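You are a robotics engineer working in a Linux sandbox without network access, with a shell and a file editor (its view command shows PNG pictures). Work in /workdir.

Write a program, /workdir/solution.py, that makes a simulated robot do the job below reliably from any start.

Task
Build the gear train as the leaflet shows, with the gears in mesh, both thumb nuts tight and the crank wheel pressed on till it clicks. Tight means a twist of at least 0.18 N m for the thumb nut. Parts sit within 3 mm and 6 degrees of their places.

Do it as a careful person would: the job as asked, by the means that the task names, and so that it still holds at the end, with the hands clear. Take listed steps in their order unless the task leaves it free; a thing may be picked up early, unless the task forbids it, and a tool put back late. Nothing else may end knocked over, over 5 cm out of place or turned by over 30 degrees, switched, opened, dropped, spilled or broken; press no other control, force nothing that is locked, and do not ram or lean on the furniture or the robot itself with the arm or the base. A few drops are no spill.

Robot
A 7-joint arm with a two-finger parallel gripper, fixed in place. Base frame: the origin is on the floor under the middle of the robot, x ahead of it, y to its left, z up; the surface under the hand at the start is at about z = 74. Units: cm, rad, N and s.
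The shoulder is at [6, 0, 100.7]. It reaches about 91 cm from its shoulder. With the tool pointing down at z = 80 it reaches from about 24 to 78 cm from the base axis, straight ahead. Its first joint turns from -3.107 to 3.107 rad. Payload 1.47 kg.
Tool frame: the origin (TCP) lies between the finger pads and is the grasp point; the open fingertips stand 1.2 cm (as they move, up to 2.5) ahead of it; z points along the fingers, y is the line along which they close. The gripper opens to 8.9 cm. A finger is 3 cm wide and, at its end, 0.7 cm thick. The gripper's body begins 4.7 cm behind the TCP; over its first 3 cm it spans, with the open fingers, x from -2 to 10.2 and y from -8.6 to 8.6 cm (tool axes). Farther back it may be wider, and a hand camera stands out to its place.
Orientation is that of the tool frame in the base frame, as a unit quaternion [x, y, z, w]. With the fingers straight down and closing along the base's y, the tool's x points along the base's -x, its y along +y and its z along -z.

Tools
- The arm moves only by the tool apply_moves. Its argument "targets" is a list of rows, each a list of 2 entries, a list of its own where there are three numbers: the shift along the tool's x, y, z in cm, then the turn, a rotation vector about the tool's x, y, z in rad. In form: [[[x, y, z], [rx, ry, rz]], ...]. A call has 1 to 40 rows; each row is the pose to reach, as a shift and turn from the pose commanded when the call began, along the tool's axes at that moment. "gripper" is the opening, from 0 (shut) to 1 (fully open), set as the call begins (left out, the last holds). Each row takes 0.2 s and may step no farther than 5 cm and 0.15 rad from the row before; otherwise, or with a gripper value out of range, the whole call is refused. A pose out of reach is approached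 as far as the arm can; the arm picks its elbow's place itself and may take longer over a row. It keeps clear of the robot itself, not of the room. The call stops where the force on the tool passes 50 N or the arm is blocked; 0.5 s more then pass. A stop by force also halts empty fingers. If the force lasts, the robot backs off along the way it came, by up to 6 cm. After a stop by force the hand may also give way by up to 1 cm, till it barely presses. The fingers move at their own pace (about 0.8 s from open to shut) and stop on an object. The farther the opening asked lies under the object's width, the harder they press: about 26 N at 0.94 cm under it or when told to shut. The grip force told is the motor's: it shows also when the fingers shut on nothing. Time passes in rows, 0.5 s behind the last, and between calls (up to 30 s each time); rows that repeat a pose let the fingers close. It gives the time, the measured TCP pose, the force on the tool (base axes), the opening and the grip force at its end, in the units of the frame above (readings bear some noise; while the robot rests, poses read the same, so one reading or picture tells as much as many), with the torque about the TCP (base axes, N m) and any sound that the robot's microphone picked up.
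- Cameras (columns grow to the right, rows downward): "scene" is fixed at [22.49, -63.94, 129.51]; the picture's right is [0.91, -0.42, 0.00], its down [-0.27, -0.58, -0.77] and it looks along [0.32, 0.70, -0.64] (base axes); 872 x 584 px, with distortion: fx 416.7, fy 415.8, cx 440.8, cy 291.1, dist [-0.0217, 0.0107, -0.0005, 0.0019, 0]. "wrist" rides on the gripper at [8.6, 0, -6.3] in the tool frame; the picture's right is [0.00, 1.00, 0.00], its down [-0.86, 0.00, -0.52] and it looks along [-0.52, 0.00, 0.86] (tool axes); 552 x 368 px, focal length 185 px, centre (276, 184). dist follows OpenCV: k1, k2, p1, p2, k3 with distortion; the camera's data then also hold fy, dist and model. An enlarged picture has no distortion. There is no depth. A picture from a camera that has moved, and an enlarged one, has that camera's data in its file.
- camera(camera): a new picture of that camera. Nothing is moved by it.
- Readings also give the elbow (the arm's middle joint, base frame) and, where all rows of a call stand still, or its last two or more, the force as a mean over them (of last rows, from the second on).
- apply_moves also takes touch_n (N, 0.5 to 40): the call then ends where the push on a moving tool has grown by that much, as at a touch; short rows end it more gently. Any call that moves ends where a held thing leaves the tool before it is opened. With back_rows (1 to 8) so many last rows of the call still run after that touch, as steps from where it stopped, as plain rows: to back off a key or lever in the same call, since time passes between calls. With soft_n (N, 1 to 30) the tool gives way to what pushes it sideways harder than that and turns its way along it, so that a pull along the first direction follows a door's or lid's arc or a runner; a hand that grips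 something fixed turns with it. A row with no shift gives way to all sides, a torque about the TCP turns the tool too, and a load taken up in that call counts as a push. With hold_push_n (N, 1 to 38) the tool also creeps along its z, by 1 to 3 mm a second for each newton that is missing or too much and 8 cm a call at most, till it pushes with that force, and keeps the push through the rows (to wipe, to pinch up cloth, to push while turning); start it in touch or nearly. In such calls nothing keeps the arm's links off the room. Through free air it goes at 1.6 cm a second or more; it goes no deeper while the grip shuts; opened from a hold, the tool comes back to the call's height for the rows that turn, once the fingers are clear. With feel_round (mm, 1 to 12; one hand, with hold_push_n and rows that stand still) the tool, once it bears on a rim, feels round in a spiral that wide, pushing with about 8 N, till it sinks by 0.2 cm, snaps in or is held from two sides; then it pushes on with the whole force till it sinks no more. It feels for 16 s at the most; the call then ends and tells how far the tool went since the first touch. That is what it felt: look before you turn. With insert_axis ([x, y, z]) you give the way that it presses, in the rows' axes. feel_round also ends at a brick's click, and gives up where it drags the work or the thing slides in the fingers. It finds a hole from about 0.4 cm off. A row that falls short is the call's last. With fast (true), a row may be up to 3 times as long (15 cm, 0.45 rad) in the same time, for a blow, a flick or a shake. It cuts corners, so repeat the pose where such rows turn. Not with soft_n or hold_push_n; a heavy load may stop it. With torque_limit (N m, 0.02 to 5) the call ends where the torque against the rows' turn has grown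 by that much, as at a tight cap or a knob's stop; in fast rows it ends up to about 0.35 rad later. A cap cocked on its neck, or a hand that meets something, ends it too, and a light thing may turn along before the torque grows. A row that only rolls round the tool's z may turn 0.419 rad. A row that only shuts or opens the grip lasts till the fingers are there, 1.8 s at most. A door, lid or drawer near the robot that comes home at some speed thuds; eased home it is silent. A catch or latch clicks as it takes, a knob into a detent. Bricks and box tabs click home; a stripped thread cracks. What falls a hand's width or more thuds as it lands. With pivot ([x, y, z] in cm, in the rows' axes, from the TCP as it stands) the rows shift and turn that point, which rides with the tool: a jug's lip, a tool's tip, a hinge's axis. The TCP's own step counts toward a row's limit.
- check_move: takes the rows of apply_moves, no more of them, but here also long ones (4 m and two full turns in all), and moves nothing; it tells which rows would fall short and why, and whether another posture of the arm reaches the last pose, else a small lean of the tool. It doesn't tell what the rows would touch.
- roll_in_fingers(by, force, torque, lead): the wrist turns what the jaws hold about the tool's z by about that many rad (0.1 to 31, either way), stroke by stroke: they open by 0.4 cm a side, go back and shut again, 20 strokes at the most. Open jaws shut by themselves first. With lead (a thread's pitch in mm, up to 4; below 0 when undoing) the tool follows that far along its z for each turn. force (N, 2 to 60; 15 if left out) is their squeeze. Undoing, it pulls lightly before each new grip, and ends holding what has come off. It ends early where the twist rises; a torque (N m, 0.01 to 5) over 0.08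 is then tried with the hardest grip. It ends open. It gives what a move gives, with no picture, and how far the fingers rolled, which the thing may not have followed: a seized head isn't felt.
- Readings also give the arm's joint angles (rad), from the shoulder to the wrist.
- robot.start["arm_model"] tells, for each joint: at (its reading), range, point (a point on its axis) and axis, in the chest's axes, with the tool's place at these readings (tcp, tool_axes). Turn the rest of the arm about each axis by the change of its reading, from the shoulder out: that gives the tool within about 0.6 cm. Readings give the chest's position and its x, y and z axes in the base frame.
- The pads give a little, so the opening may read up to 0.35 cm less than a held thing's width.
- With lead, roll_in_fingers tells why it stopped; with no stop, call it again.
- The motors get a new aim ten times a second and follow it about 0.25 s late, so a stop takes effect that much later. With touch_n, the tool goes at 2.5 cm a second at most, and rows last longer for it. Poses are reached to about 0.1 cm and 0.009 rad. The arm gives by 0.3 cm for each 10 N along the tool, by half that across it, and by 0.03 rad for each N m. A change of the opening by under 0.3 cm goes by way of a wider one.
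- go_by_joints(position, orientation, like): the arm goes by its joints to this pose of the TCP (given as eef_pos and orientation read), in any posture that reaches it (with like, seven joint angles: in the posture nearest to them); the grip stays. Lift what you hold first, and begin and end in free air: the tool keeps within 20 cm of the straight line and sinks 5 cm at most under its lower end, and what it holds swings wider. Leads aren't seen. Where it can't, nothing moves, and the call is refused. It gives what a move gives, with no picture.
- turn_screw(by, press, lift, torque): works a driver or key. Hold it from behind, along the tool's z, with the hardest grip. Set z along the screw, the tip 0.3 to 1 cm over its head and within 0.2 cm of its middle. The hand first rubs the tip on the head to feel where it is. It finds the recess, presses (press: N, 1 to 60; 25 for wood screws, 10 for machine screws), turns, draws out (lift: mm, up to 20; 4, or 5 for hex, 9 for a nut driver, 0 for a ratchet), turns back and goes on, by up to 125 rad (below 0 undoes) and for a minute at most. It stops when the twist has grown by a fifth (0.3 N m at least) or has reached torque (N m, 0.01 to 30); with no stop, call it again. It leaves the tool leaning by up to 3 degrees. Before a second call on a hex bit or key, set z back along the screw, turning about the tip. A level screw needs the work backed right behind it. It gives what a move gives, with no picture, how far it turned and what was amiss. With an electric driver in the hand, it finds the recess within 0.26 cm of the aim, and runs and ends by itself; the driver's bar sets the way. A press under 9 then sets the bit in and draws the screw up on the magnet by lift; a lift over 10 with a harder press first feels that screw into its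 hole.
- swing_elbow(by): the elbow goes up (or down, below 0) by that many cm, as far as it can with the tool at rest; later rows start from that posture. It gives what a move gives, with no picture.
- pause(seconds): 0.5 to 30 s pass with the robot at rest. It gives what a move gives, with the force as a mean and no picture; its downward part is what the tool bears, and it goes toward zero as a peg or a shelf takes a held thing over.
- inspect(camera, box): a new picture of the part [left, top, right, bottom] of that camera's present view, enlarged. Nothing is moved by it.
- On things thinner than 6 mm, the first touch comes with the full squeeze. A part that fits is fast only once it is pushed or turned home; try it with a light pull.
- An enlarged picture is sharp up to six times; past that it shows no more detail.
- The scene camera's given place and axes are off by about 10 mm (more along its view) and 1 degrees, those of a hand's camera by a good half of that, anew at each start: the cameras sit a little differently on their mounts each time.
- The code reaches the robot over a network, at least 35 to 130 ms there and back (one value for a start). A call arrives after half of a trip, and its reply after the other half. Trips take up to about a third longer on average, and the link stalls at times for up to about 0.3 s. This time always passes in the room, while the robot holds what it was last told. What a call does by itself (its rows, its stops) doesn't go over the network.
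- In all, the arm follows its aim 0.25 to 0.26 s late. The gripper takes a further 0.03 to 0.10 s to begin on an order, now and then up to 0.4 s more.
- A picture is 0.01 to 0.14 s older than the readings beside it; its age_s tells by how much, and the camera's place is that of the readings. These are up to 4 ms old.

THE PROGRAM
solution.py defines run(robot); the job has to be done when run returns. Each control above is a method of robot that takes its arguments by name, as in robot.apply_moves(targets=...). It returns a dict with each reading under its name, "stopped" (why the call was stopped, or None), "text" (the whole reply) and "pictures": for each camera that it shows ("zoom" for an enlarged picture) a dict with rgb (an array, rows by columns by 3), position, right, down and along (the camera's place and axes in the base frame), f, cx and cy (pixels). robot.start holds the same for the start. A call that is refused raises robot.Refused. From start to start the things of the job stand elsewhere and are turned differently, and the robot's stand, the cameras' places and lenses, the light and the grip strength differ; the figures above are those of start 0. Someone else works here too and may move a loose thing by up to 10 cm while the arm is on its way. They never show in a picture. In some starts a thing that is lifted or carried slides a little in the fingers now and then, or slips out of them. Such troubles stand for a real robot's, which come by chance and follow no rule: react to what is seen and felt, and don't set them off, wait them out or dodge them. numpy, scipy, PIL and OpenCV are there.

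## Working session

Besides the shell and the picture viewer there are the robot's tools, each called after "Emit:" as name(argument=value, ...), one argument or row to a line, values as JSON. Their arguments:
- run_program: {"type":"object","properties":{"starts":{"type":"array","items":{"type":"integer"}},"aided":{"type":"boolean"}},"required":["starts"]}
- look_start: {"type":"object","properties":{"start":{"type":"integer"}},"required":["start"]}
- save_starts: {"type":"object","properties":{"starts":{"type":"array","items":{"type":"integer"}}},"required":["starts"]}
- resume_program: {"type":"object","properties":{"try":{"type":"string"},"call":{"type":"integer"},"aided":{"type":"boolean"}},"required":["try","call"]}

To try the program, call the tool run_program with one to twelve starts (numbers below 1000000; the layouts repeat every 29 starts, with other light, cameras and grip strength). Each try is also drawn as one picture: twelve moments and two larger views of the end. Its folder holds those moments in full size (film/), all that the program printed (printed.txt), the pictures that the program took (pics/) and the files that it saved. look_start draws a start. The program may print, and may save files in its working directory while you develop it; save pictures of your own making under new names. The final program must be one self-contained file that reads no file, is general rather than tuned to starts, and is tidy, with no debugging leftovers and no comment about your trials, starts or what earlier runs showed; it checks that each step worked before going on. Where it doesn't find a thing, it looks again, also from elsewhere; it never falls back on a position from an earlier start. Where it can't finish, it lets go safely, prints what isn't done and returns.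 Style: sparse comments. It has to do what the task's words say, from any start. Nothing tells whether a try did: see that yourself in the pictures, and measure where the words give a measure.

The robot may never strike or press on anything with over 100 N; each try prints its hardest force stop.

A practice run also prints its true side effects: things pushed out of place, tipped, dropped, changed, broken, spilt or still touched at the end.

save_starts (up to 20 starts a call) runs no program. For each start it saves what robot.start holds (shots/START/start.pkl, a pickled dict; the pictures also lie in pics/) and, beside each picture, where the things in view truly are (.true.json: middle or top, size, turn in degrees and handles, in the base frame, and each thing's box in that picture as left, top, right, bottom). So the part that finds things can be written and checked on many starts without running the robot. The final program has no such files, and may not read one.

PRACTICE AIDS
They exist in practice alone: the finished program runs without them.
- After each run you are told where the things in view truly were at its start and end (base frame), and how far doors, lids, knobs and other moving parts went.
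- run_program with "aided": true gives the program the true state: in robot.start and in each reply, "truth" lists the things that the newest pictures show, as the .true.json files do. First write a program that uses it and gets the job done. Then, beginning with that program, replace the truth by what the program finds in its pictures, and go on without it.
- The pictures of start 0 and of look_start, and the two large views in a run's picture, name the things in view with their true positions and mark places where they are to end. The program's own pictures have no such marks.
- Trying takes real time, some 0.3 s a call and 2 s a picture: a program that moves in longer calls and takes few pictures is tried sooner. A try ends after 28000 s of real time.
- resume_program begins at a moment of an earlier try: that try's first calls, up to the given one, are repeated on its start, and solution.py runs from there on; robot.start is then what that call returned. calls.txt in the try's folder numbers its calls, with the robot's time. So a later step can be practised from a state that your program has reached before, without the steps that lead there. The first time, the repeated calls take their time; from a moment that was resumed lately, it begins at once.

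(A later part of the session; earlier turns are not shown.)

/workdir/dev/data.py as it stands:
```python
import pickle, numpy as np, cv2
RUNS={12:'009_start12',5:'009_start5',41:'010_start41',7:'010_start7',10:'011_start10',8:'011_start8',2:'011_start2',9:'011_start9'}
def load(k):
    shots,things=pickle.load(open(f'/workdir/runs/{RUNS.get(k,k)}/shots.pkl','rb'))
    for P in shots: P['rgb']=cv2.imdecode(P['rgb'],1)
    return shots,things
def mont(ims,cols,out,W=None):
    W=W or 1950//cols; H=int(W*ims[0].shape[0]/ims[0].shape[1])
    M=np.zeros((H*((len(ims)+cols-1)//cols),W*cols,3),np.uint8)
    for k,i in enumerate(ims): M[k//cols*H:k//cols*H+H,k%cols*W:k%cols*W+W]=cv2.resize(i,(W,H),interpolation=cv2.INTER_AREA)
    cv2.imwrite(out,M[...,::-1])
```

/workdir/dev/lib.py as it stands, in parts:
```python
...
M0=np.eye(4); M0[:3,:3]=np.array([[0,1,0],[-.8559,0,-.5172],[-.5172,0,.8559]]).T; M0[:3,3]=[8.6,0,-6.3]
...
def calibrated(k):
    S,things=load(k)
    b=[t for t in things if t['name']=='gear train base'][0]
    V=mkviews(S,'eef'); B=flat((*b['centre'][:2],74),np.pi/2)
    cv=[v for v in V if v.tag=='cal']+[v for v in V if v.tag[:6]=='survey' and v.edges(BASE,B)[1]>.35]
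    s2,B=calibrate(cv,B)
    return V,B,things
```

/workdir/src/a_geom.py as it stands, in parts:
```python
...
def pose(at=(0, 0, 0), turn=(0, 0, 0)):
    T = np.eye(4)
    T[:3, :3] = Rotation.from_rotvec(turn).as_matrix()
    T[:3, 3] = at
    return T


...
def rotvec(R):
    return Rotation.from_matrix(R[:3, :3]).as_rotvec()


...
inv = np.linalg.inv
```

```bash
cd /workdir; cat runs/008_start0/printed.txt | cut -c1-420 | grep -v "^[0-9]* go .*{} err" | head -70
cat > dev/u8.py <<'E'
from lib import *
ims=[]
for r in ('007','008'):
    S=pickle.load(open(f'/workdir/runs/{r}_start0/shots.pkl','rb'))
    for P in S:
        if P['tag'][:4] in('held','abov','down'): ims.append(P['rgb']); print(P['tag'],end='; ')
mont(ims,6,'/workdir/pics/a.png')
E
cd dev; python u8.py
```

```text
3 go [50.27 -8.26 86.  ] {'gripper': 0.449438202247191} err [0.03 0.04 0.03] rot [-0.002  0.002 -0.001] F [0.1, -0.1, 0.3] T [-0.01, -0.06, -0.01] gap 3.97 0.0 t 249.9 []
4 go [ 42.6 -14.5  86. ] {'gripper': 0.449438202247191} err [0.08 0.08 0.2 ] rot [ 0.001  0.002 -0.004] F [0.1, -0.3, 0.3] T [-0.01, 0.0, -0.02] gap 3.97 0.0 t 253.4 []
8 go [ 42.6 -14.5  77. ] {'touch_n': 6} err [0.09 0.02 0.12] rot [-0.001  0.003 -0.006] F [-0.1, 0.1, 0.0] T [-0.01, -0.01, 0.01] gap 3.97 0.1 t 257.4 []
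12 go [ 42.5  -14.47  76.81] {'gripper': 0} err [ 0.07 -0.03  0.1 ] rot [ 0.001  0.002 -0.006] F [-0.3, -1.3, -0.4] T [0.05, 0.0, -0.02] gap 2.61 25.8 t 261.6 []
BASE [{'name': 'gear train base', 'centre': [58.0, -2.0, 77.3], 'size': [23.0, 8.5, 6.6], 'yaw': -90.0, 'tilt': 0, 'foot_top_z': [74.0, 80.6]}]
24 go [57.83  7.58 81.91] {'touch_n': 8} err [ 0.15 -0.03  0.99] rot [ 0.001  0.004 -0.   ] F [0.1, -0.6, -0.4] T [0.0, 0.02, 0.05] gap 2.61 26.2 t 276.3 ["stopped in row 5: the force on the tool changed by as much as was asked; the commanded pose now lies on the row's line, as far along as the tool got"]
BOTTOM thumb nut 79.99000000000001
26 roll_in_fingers {'by': 31, 'lead': 1.0, 'torque': 0.25} p [58.    7.57 82.58] F [0.2, -1.1, 0.1] T [-0.01, -0.03, -0.02] gap 3.87 t 337.4 ['fingers rolled: 17.279', 'strokes: 7']
TRUTH [{'name': 'thumb nut', 'centre': [58.0, 7.6, 80.4], 'size': [2.6, 2.6, 1.4], 'yaw': 175.0, 'tilt': 0, 'foot_top_z': [79.7, 81.1]}, {'name': 'thumb nut', 'centre': [41.9, -8.7, 74.7], 'size': [2.6, 2.6, 1.4], 'yaw': -64.0, 'tilt': 0, 'foot_top_z': [74.0, 75.4]}]
29 roll_in_fingers {'by': 31, 'lead': 1.0, 'torque': 0.25} p [57.99  7.58 82.48] F [1.0, 0.3, -1.0] T [-0.01, 0.0, 0.02] gap 3.87 t 397.6 ['fingers rolled: 15.708', 'strokes: 6']
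TRUTH [{'name': 'thumb nut', 'centre': [58.0, 7.6, 80.2], 'size': [2.6, 2.6, 1.4], 'yaw': -9.0, 'tilt': 0, 'foot_top_z': [79.5, 80.9]}, {'name': 'thumb nut', 'centre': [41.9, -8.7, 74.7], 'size': [2.6, 2.6, 1.4], 'yaw': -64.0, 'tilt': 0, 'foot_top_z': [74.0, 75.4]}]
32 roll_in_fingers {'by': 31, 'lead': 1.0, 'torque': 0.25} p [57.96  7.62 82.38] F [-0.3, -0.7, 0.5] T [0.0, -0.03, 0.03] gap 3.87 t 432.5 ['fingers rolled: 4.992', 'strokes: 4']
TRUTH [{'name': 'thumb nut', 'centre': [58.0, 7.6, 80.1], 'size': [2.6, 2.6, 1.4], 'yaw': 68.0, 'tilt': 0, 'foot_top_z': [79.4, 80.8]}, {'name': 'thumb nut', 'centre': [41.9, -8.7, 74.7], 'size': [2.6, 2.6, 1.4], 'yaw': -64.0, 'tilt': 0, 'foot_top_z': [74.0, 75.4]}]
35 go [57.96  7.62 82.38] {'gripper': 0.3820224719101124} err [0.   0.01 0.  ] rot [0. 0. 0.] F [0.4, 1.0, 0.8] T [0.0, 0.0, 0.01] gap 3.37 0.1 t 433.8 []
TRUTH [{'name': 'thumb nut', 'centre': [58.0, 7.6, 80.1], 'size': [2.6, 2.6, 1.4], 'yaw': 68.0, 'tilt': 0, 'foot_top_z': [79.4, 80.8]}, {'name': 'thumb nut', 'centre': [41.9, -8.7, 74.7], 'size': [2.6, 2.6, 1.4], 'yaw': -64.0, 'tilt': 0, 'foot_top_z': [74.0, 75.4]}]
40 go [49.93 -0.54 86.  ] {'gripper': 0.449438202247191} err [-0.02 -0.16  0.  ] rot [-0.003  0.001 -0.002] F [0.2, -0.9, 0.0] T [-0.02, -0.04, 0.01] gap 3.94 0.1 t 439.5 []
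41 go [41.9 -8.7 86. ] {'gripper': 0.449438202247191} err [-0.08  0.07  0.08] rot [0.002 0.001 0.   ] F [-0.7, -0.7, -1.2] T [0.0, -0.01, 0.02] gap 3.94 0.1 t 442.7 []
51 go [41.9 -8.7 77. ] {'touch_n': 6} err [-0.06 -0.03  0.02] rot [ 0.001  0.002 -0.004] F [-0.1, 0.2, -0.2] T [0.0, -0.01, -0.04] gap 3.94 0.1 t 453.1 []
54 go [41.86 -8.65 76.87] {'gripper': 0} err [ 0.01 -0.06  0.07] rot [ 0.001  0.002 -0.004] F [0.1, 1.1, 0.5] T [0.01, -0.01, 0.03] gap 2.55 25.7 t 456.4 []
BASE [{'name': 'gear train base', 'centre': [58.0, -2.0, 77.3], 'size': [23.0, 8.5, 6.6], 'yaw': -90.0, 'tilt': 0, 'foot_top_z': [74.0, 80.6]}]
71 go [ 58.   -11.61  81.94] {'touch_n': 8} err [-0.01 -0.02  0.98] rot [ 0.003  0.    -0.   ] F [-0.2, -0.8, 0.1] T [0.02, 0.0, 0.02] gap 2.55 26.3 t 476.6 ["stopped in row 5: the force on the tool changed by as much as was asked; the commanded pose now lies on the row's line, as far along as the tool got"]
BOTTOM thumb nut 79.98
73 roll_in_fingers {'by': 31, 'lead': 1.0, 'torque': 0.25} p [ 58.04 -11.63  82.68] F [0.1, 0.6, -0.5] T [-0.02, -0.06, -0.02] gap 3.89 t 538.2 ['fingers rolled: 17.628', 'strokes: 7']
TRUTH [{'name': 'thumb nut', 'centre': [58.0, 7.6, 80.1], 'size': [2.6, 2.6, 1.4], 'yaw': 68.0, 'tilt': 0, 'foot_top_z': [79.4, 80.8]}, {'name': 'thumb nut', 'centre': [58.0, -11.6, 80.4], 'size': [2.6, 2.6, 1.4], 'yaw': 129.0, 'tilt': 0, 'foot_top_z': [79.7, 81.1]}]
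76 roll_in_fingers {'by': 31, 'lead': 1.0, 'torque': 0.25} p [ 57.99 -11.57  82.49] F [-0.5, 0.0, 0.6] T [0.02, -0.01, -0.01] gap 3.89 t 598.3 ['fingers rolled: 15.708', 'strokes: 6']
TRUTH [{'name': 'thumb nut', 'centre': [58.0, 7.6, 80.1], 'size': [2.6, 2.6, 1.4], 'yaw': 68.0, 'tilt': 0, 'foot_top_z': [79.4, 80.8]}, {'name': 'thumb nut', 'centre': [58.0, -11.6, 80.2], 'size': [2.6, 2.6, 1.4], 'yaw': -51.0, 'tilt': 0, 'foot_top_z': [79.5, 80.9]}]
79 roll_in_fingers {'by': 31, 'lead': 1.0, 'torque': 0.25} p [ 57.95 -11.55  82.44] F [-0.2, -0.8, 0.1] T [-0.02, -0.02, 0.02] gap 3.89 t 633.8 ['fingers rolled: 4.73', 'strokes: 4']
TRUTH [{'name': 'thumb nut', 'centre': [58.0, 7.6, 80.1], 'size': [2.6, 2.6, 1.4], 'yaw': 68.0, 'tilt': 0, 'foot_top_z': [79.4, 80.8]}, {'name': 'thumb nut', 'centre': [58.0, -11.6, 80.1], 'size': [2.6, 2.6, 1.4], 'yaw': 39.0, 'tilt': 0, 'foot_top_z': [79.4, 80.8]}]
82 go [ 57.95 -11.55  82.44] {'gripper': 0.3820224719101124} err [0. 0. 0.] rot [0. 0. 0.] F [0.2, 1.3, 0.2] T [0.03, -0.05, 0.02] gap 3.36 0.0 t 635.2 []
TRUTH [{'name': 'thumb nut', 'centre': [58.0, 7.6, 80.1], 'size': [2.6, 2.6, 1.4], 'yaw': 68.0, 'tilt': 0, 'foot_top_z': [79.4, 80.8]}, {'name': 'thumb nut', 'centre': [58.0, -11.6, 80.1], 'size': [2.6, 2.6, 1.4], 'yaw': 39.0, 'tilt': 0, 'foot_top_z': [79.4, 80.8]}]
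87 go [ 62.72 -16.68  86.  ] {'gripper': 0.651685393258427} err [0.   0.04 0.05] rot [-0.     0.     0.003] F [0.4, -0.1, -0.3] T [-0.01, 0.0, -0.01] gap 5.77 0.0 t 640.8 []
88 go [ 67.5 -21.8  86. ] {'gripper': 0.651685393258427} err [-0.04  0.    0.1 ] rot [0.003 0.001 0.006] F [0.2, -0.1, -0.1] T [0.01, 0.04, -0.01] gap 5.77 0.0 t 644.0 []
99 go [ 67.5  -21.8   77.06] {'touch_n': 6} err [ 0.02  0.05 -0.1 ] rot [0.003 0.003 0.002] F [0.0, 0.3, -0.7] T [0.03, 0.0, 0.01] gap 5.77 0.1 t 656.0 []
102 go [ 67.48 -21.85  77.03] {'gripper': 0} err [-0.02  0.02 -0.05] rot [0.001 0.002 0.002] F [0.5, -0.2, 0.6] T [-0.01, -0.02, 0.0] gap 4.37 25.5 t 659.6 []
BASE [{'name': 'gear train base', 'centre': [58.0, -2.0, 77.3], 'size': [23.0, 8.5, 6.6], 'yaw': -90.0, 'tilt': 0, 'foot_top_z': [74.0, 80.6]}]
115 go [57.98  3.41 81.18] {'touch_n': 8} err [-0.01  0.    1.4 ] rot [0.003 0.    0.003] F [0.7, 0.6, 1.6] T [0.01, -0.01, 0.02] gap 4.37 25.8 t 675.6 ['heard: snap', "stopped in row 6: the force on the tool changed by as much as was asked; the commanded pose now lies on the row's line, as far along as the tool got"]
BOTTOM crank wheel 80.0
TRUTH [{'name': 'crank wheel', 'centre': [58.0, 3.4, 81.5], 'size': [4.4, 4.4, 3.0], 'yaw': -26.0, 'tilt': 0, 'foot_top_z': [80.0, 83.0]}]
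118 go [57.98  3.41 82.58] {'hold_push_n': 12} err [ 0.03  0.   -0.02] rot [ 0.003 -0.003  0.003] F [-4.2, 0.6, 10.1] T [0.0, 0.17, -0.01] gap 4.37 25.9 t 678.4 []
BOTTOM 79.98
TRUTH [{'name': 'crank wheel', 'centre': [58.0, 3.4, 81.5], 'size': [4.4, 4.4, 3.0], 'yaw': -26.0, 'tilt': 0, 'foot_top_z': [80.0, 83.0]}]
121 go [57.98  3.41 82.56] {'hold_push_n': 18} err [ 0.09  0.03 -0.04] rot [ 0.003 -0.006  0.003] F [-6.6, 0.0, 18.5] T [0.01, 0.23, -0.04] gap 4.37 25.4 t 681.1 []
BOTTOM 79.94
TRUTH [{'name': 'crank wheel', 'centre': [58.1, 3.4, 81.5], 'size': [4.4, 4.4, 3.0], 'yaw': -26.0, 'tilt': 1, 'foot_top_z': [80.0, 83.0]}]
124 go [57.98  3.41 82.52] {'hold_push_n': 25} err [ 0.11  0.05 -0.66] rot [ 0.004 -0.007  0.003] F [-8.1, -0.7, 22.8] T [-0.02, 0.23, -0.04] gap 4.37 25.3 t 683.9 []
BOTTOM 79.28
TRUTH [{'name': 'crank wheel', 'centre': [58.1, 3.4, 81.5], 'size': [4.4, 4.4, 3.0], 'yaw': -27.0, 'tilt': 1, 'foot_top_z': [80.0, 83.0]}]
127 go [57.98  3.41 81.86] {'hold_push_n': 32} err [ 0.12  0.01 -3.56] rot [ 0.003 -0.008  0.003] F [-1.5, 1.0, 9.3] T [0.0, -0.03, 0.02] gap 4.65 21.1 t 686.6 []
BOTTOM 75.72
TRUTH [{'name': 'crank wheel', 'centre': [58.1, 3.4, 81.5], 'size': [4.4, 4.4, 3.0], 'yaw': -31.0, 'tilt': 1, 'foot_top_z': [80.0, 83.0]}]
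130 go [57.98  3.41 78.3 ] {'gripper': 0.5842696629213483} err [ 0.09 -0.01  0.05] rot [ 0.003 -0.008  0.003] F [0.4, 0.0, 0.8] T [-0.01, 0.01, 0.0] gap 5.19 0.1 t 688.3 []
TRUTH [{'name': 'crank wheel', 'centre': [58.0, 3.4, 81.5], 'size': [4.4, 4.4, 3.0], 'yaw': -31.0, 'tilt': 0, 'foot_top_z': [80.0, 83.0]}]
held yellow double gear; above yellow double gear; down yellow double gear; held red double gear; above red double gear; down red double gear; held blue output gear; above blue output gear; down blue output gear; held bridge plate; above bridge plate; down bridge plate; held thumb nut; above thumb nut; down thumb nut; held thumb nut; above thumb nut; down thumb nut; held crank wheel; above crank wheel; down crank wheel; 
```

View /workdir/pics/a.png

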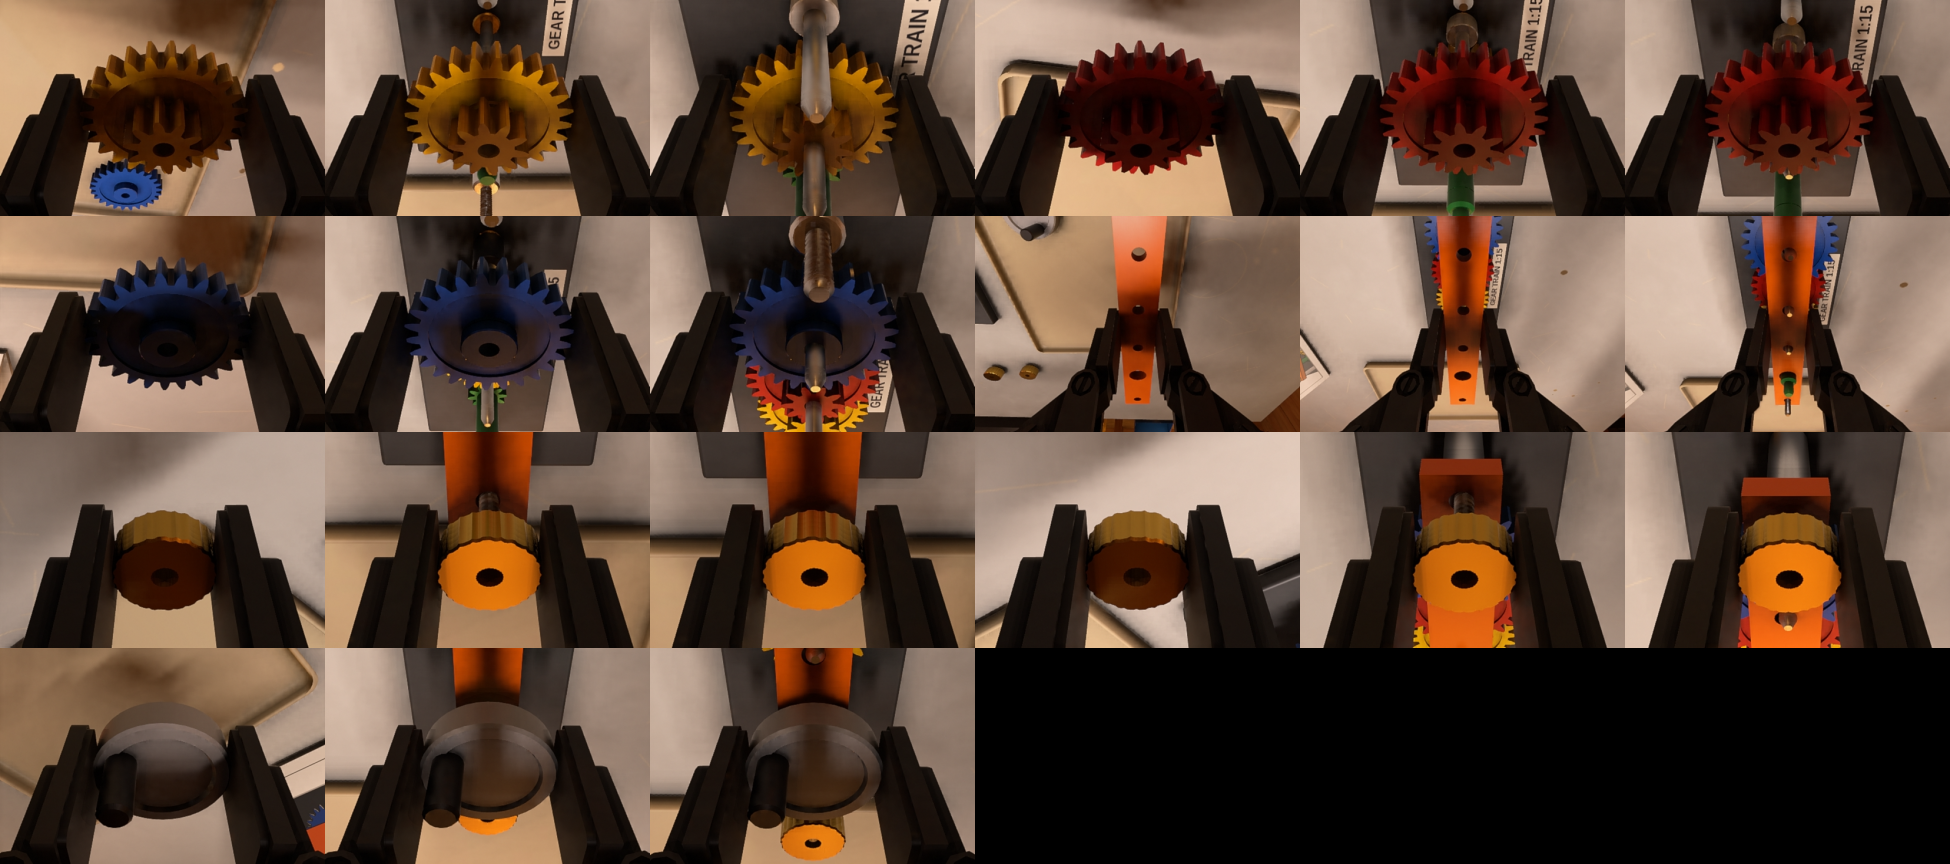

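```bash
cd /workdir; cat > dev/u9.py <<'E'
from lib import *
import json
for k in range(15):
    s=pickle.load(open(f'/workdir/shots/{k}/start.pkl','rb'))
    f=glob.glob(f'/workdir/shots/{k}/pics/*scene*.true.json')[0]; th=json.load(open(f)); th=th if isinstance(th,list) else th.get('things',th)
    b=[t for t in th if t['name']=='gear train base'][0]
    e=s['pictures']['wrist']; T=pose(s['eef_pos'],Rotation.from_quat(s['orientation']).as_rotvec())
    M=inv(T)@pose(e['position'],rotvec(np.array([e['right'],e['down'],e['along']]).T))
    print(k,s['eef_pos'],s['chest position'],b['centre'],b['yaw'],b.get('foot_top_z'),M[:3,3],rotvec(inv(M0)@M),e['f'],e['cx'],e['rgb'].shape)
print([ (j['range']) for j in s['arm_model']['joints']] if 'joints' in s['arm_model'] else s['arm_model'])
for k in RUNS:
    V,B,th=calibrated(k); print(k,V[0].mount[:3,3],rotvec(inv(M0)@V[0].mount))
E
cd dev; python u9.py
```

```text
0 [46.62, 26.04, 99.14] [0.01, -0.01, 100.7] [58.0, -2.0, 77.3] -90.0 [74.0, 80.6] [ 8.61 -0.01 -6.44] [0.    0.001 0.001] 185.3 276.0 (368, 552, 3)
1 [48.37, -19.18, 102.65] [0.01, 0.0, 100.71] [58.0, -12.0, 77.3] -90.0 [74.0, 80.6] [ 8.64  0.01 -6.39] [-0.    -0.001  0.003] 185.3 276.0 (368, 552, 3)Traceback (most recent call last):
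  File "/workdir/dev/u9.py", line 6, in <module>
    b=[t for t in th if t['name']=='gear train base'][0]
      ~~~~~~~~~~~~~~~~~~~~~~~~~~~~~~~~~~~~~~~~~~~~~~~^^^
IndexError: list index out of range
```

```bash
cd /workdir; sed -i "s/b=\[t for t in th if t\['name'\]=='gear train base'\]\[0\]/b=([t for t in th if t['name']=='gear train base']+[dict(centre=0,yaw=0)])[0]/" dev/u9.py; cd dev; python u9.py
```

```text
0 [46.62, 26.04, 99.14] [0.01, -0.01, 100.7] [58.0, -2.0, 77.3] -90.0 [74.0, 80.6] [ 8.61 -0.01 -6.44] [0.    0.001 0.001] 185.3 276.0 (368, 552, 3)
1 [48.37, -19.18, 102.65] [0.01, 0.0, 100.71] [58.0, -12.0, 77.3] -90.0 [74.0, 80.6] [ 8.64  0.01 -6.39] [-0.    -0.001  0.003] 185.3 276.0 (368, 552, 3)
2 [36.66, -36.0, 101.93] [-0.0, -0.0, 100.71] 0 0 None [ 8.597 -0.01  -6.407] [ 0.002  0.    -0.001] 185.3 276.0 (368, 552, 3)
3 [35.96, -0.03, 108.97] [-0.01, -0.02, 100.7] [58.0, -12.0, 77.3] -90.0 [74.0, 80.6] [ 8.617 -0.057 -6.457] [ 0.001 -0.001  0.   ] 185.3 276.0 (368, 552, 3)
4 [39.05, -2.93, 104.56] [0.0, -0.01, 100.68] [58.0, 8.0, 77.3] -90.0 [74.0, 80.6] [ 8.65  0.01 -6.4 ] [ 0.  0. -0.] 185.3 276.0 (368, 552, 3)
5 [46.16, -3.47, 98.5] [0.01, -0.03, 100.73] [58.0, 8.0, 77.3] -90.0 [74.0, 80.6] [ 8.58  0.05 -6.43] [0.002 0.    0.001] 185.3 276.0 (368, 552, 3)
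6 [44.48, -29.53, 101.61] [-0.01, 0.01, 100.7] [58.0, -7.0, 77.3] -90.0 [74.0, 80.6] [ 8.567  0.    -6.427] [ 0.001 -0.    -0.001] 185.3 276.0 (368, 552, 3)
7 [42.07, 32.91, 106.32] [-0.01, 0.01, 100.71] 0 0 None [ 8.62  0.   -6.41] [ 0.001  0.001 -0.   ] 185.3 276.0 (368, 552, 3)
8 [29.02, 25.85, 100.51] [-0.01, 0.02, 100.73] 0 0 None [ 8.64  0.02 -6.44] [-0.    -0.     0.002] 185.3 276.0 (368, 552, 3)
9 [47.47, 0.9, 107.14] [-0.0, -0.0, 100.69] [63.0, -2.0, 77.3] -90.0 [74.0, 80.6] [ 8.59  0.01 -6.43] [-0. -0. -0.] 185.3 276.0 (368, 552, 3)
10 [45.06, 28.6, 98.72] [0.01, 0.02, 100.7] [58.0, 8.0, 77.3] -90.0 [74.0, 80.6] [ 8.79  0.01 -6.29] [-0.001 -0.001 -0.001] 185.3 276.0 (368, 552, 3)
11 [45.86, -6.45, 100.86] [0.01, 0.01, 100.7] [58.0, 8.0, 77.3] -90.0 [74.0, 80.6] [ 8.66  0.01 -6.46] [0.001 0.    0.001] 185.3 276.0 (368, 552, 3)
12 [40.17, 34.35, 108.91] [0.01, -0.0, 100.7] 0 0 None [ 8.63 -0.03 -6.43] [-0.001 -0.     0.002] 185.3 276.0 (368, 552, 3)
13 [34.18, -28.76, 108.37] [-0.01, -0.0, 100.71] [58.0, -12.0, 77.3] -90.0 [74.0, 80.6] [ 8.59  0.   -6.41] [-0.    -0.    -0.001] 185.3 276.0 (368, 552, 3)
14 [44.7, 29.22, 104.81] [-0.0, -0.01, 100.71] 0 0 None [ 8.68  0.01 -6.39] [ 0.001 -0.001 -0.   ] 185.3 276.0 (368, 552, 3)
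{'at': [0.60423, 0.01798, 0.04311, 1.78704, -0.00087, 1.33657, -2.49408], 'range': [[-3.05433, 3.05433], [-2.02458, 2.05949], [-3.05433, 3.05433], [-0.05236, 3.15905], [-3.05433, 3.05433], [-1.65806, 3.10669], [-3.05433, 3.05433]], 'point': [[6.0, 0.0, 0.0], [6.0, 0.0, 0.0], [6.43, 0.3, 29.3], [10.62, 3.47, 29.2], [38.63, 24.64, 28.79], [38.63, 24.64, 28.79], [44.69, 29.23, 19.09]], 'axis': [[0.0, 0.0, 1.0], [-0.5682, 0.8229, 0.0], [0.0148, 0.0102, 0.9998], [-0.6031, 0.7977, 0.0008], [0.7758, 0.5868, -0.2321], [-0.6033, 0.7975, -0.0001], [0.0, 0.0, -1.0]], 'slides': [False, False, False, False, False, False, False], 'tcp': [44.69, 29.23, 4.11], 'tool_axes': [[-1.0, -0.0001, 0.0], [-0.0001, 1.0, 0.0], [0.0, 0.0, -1.0]]}
12 [ 8.978 -0.487 -5.851] [0.004 0.006 0.007]
5 [ 8.411 -0.208 -5.302] [-0.007 -0.005  0.008]
41 [ 8.422 -0.418 -5.753] [-0.003 -0.003 -0.006]
7 [ 8.063 -0.506 -5.232] [ 0.001 -0.003  0.003]
10 [ 7.816 -0.047 -6.346] [ 0.009 -0.004  0.002]
8 [ 8.698 -0.549 -6.125] [-0.012 -0.002  0.012]
2 [ 8.562 -0.034 -5.859] [0.008 0.007 0.005]
9 [ 7.738  0.8   -5.315] [0.    0.008 0.005]
```

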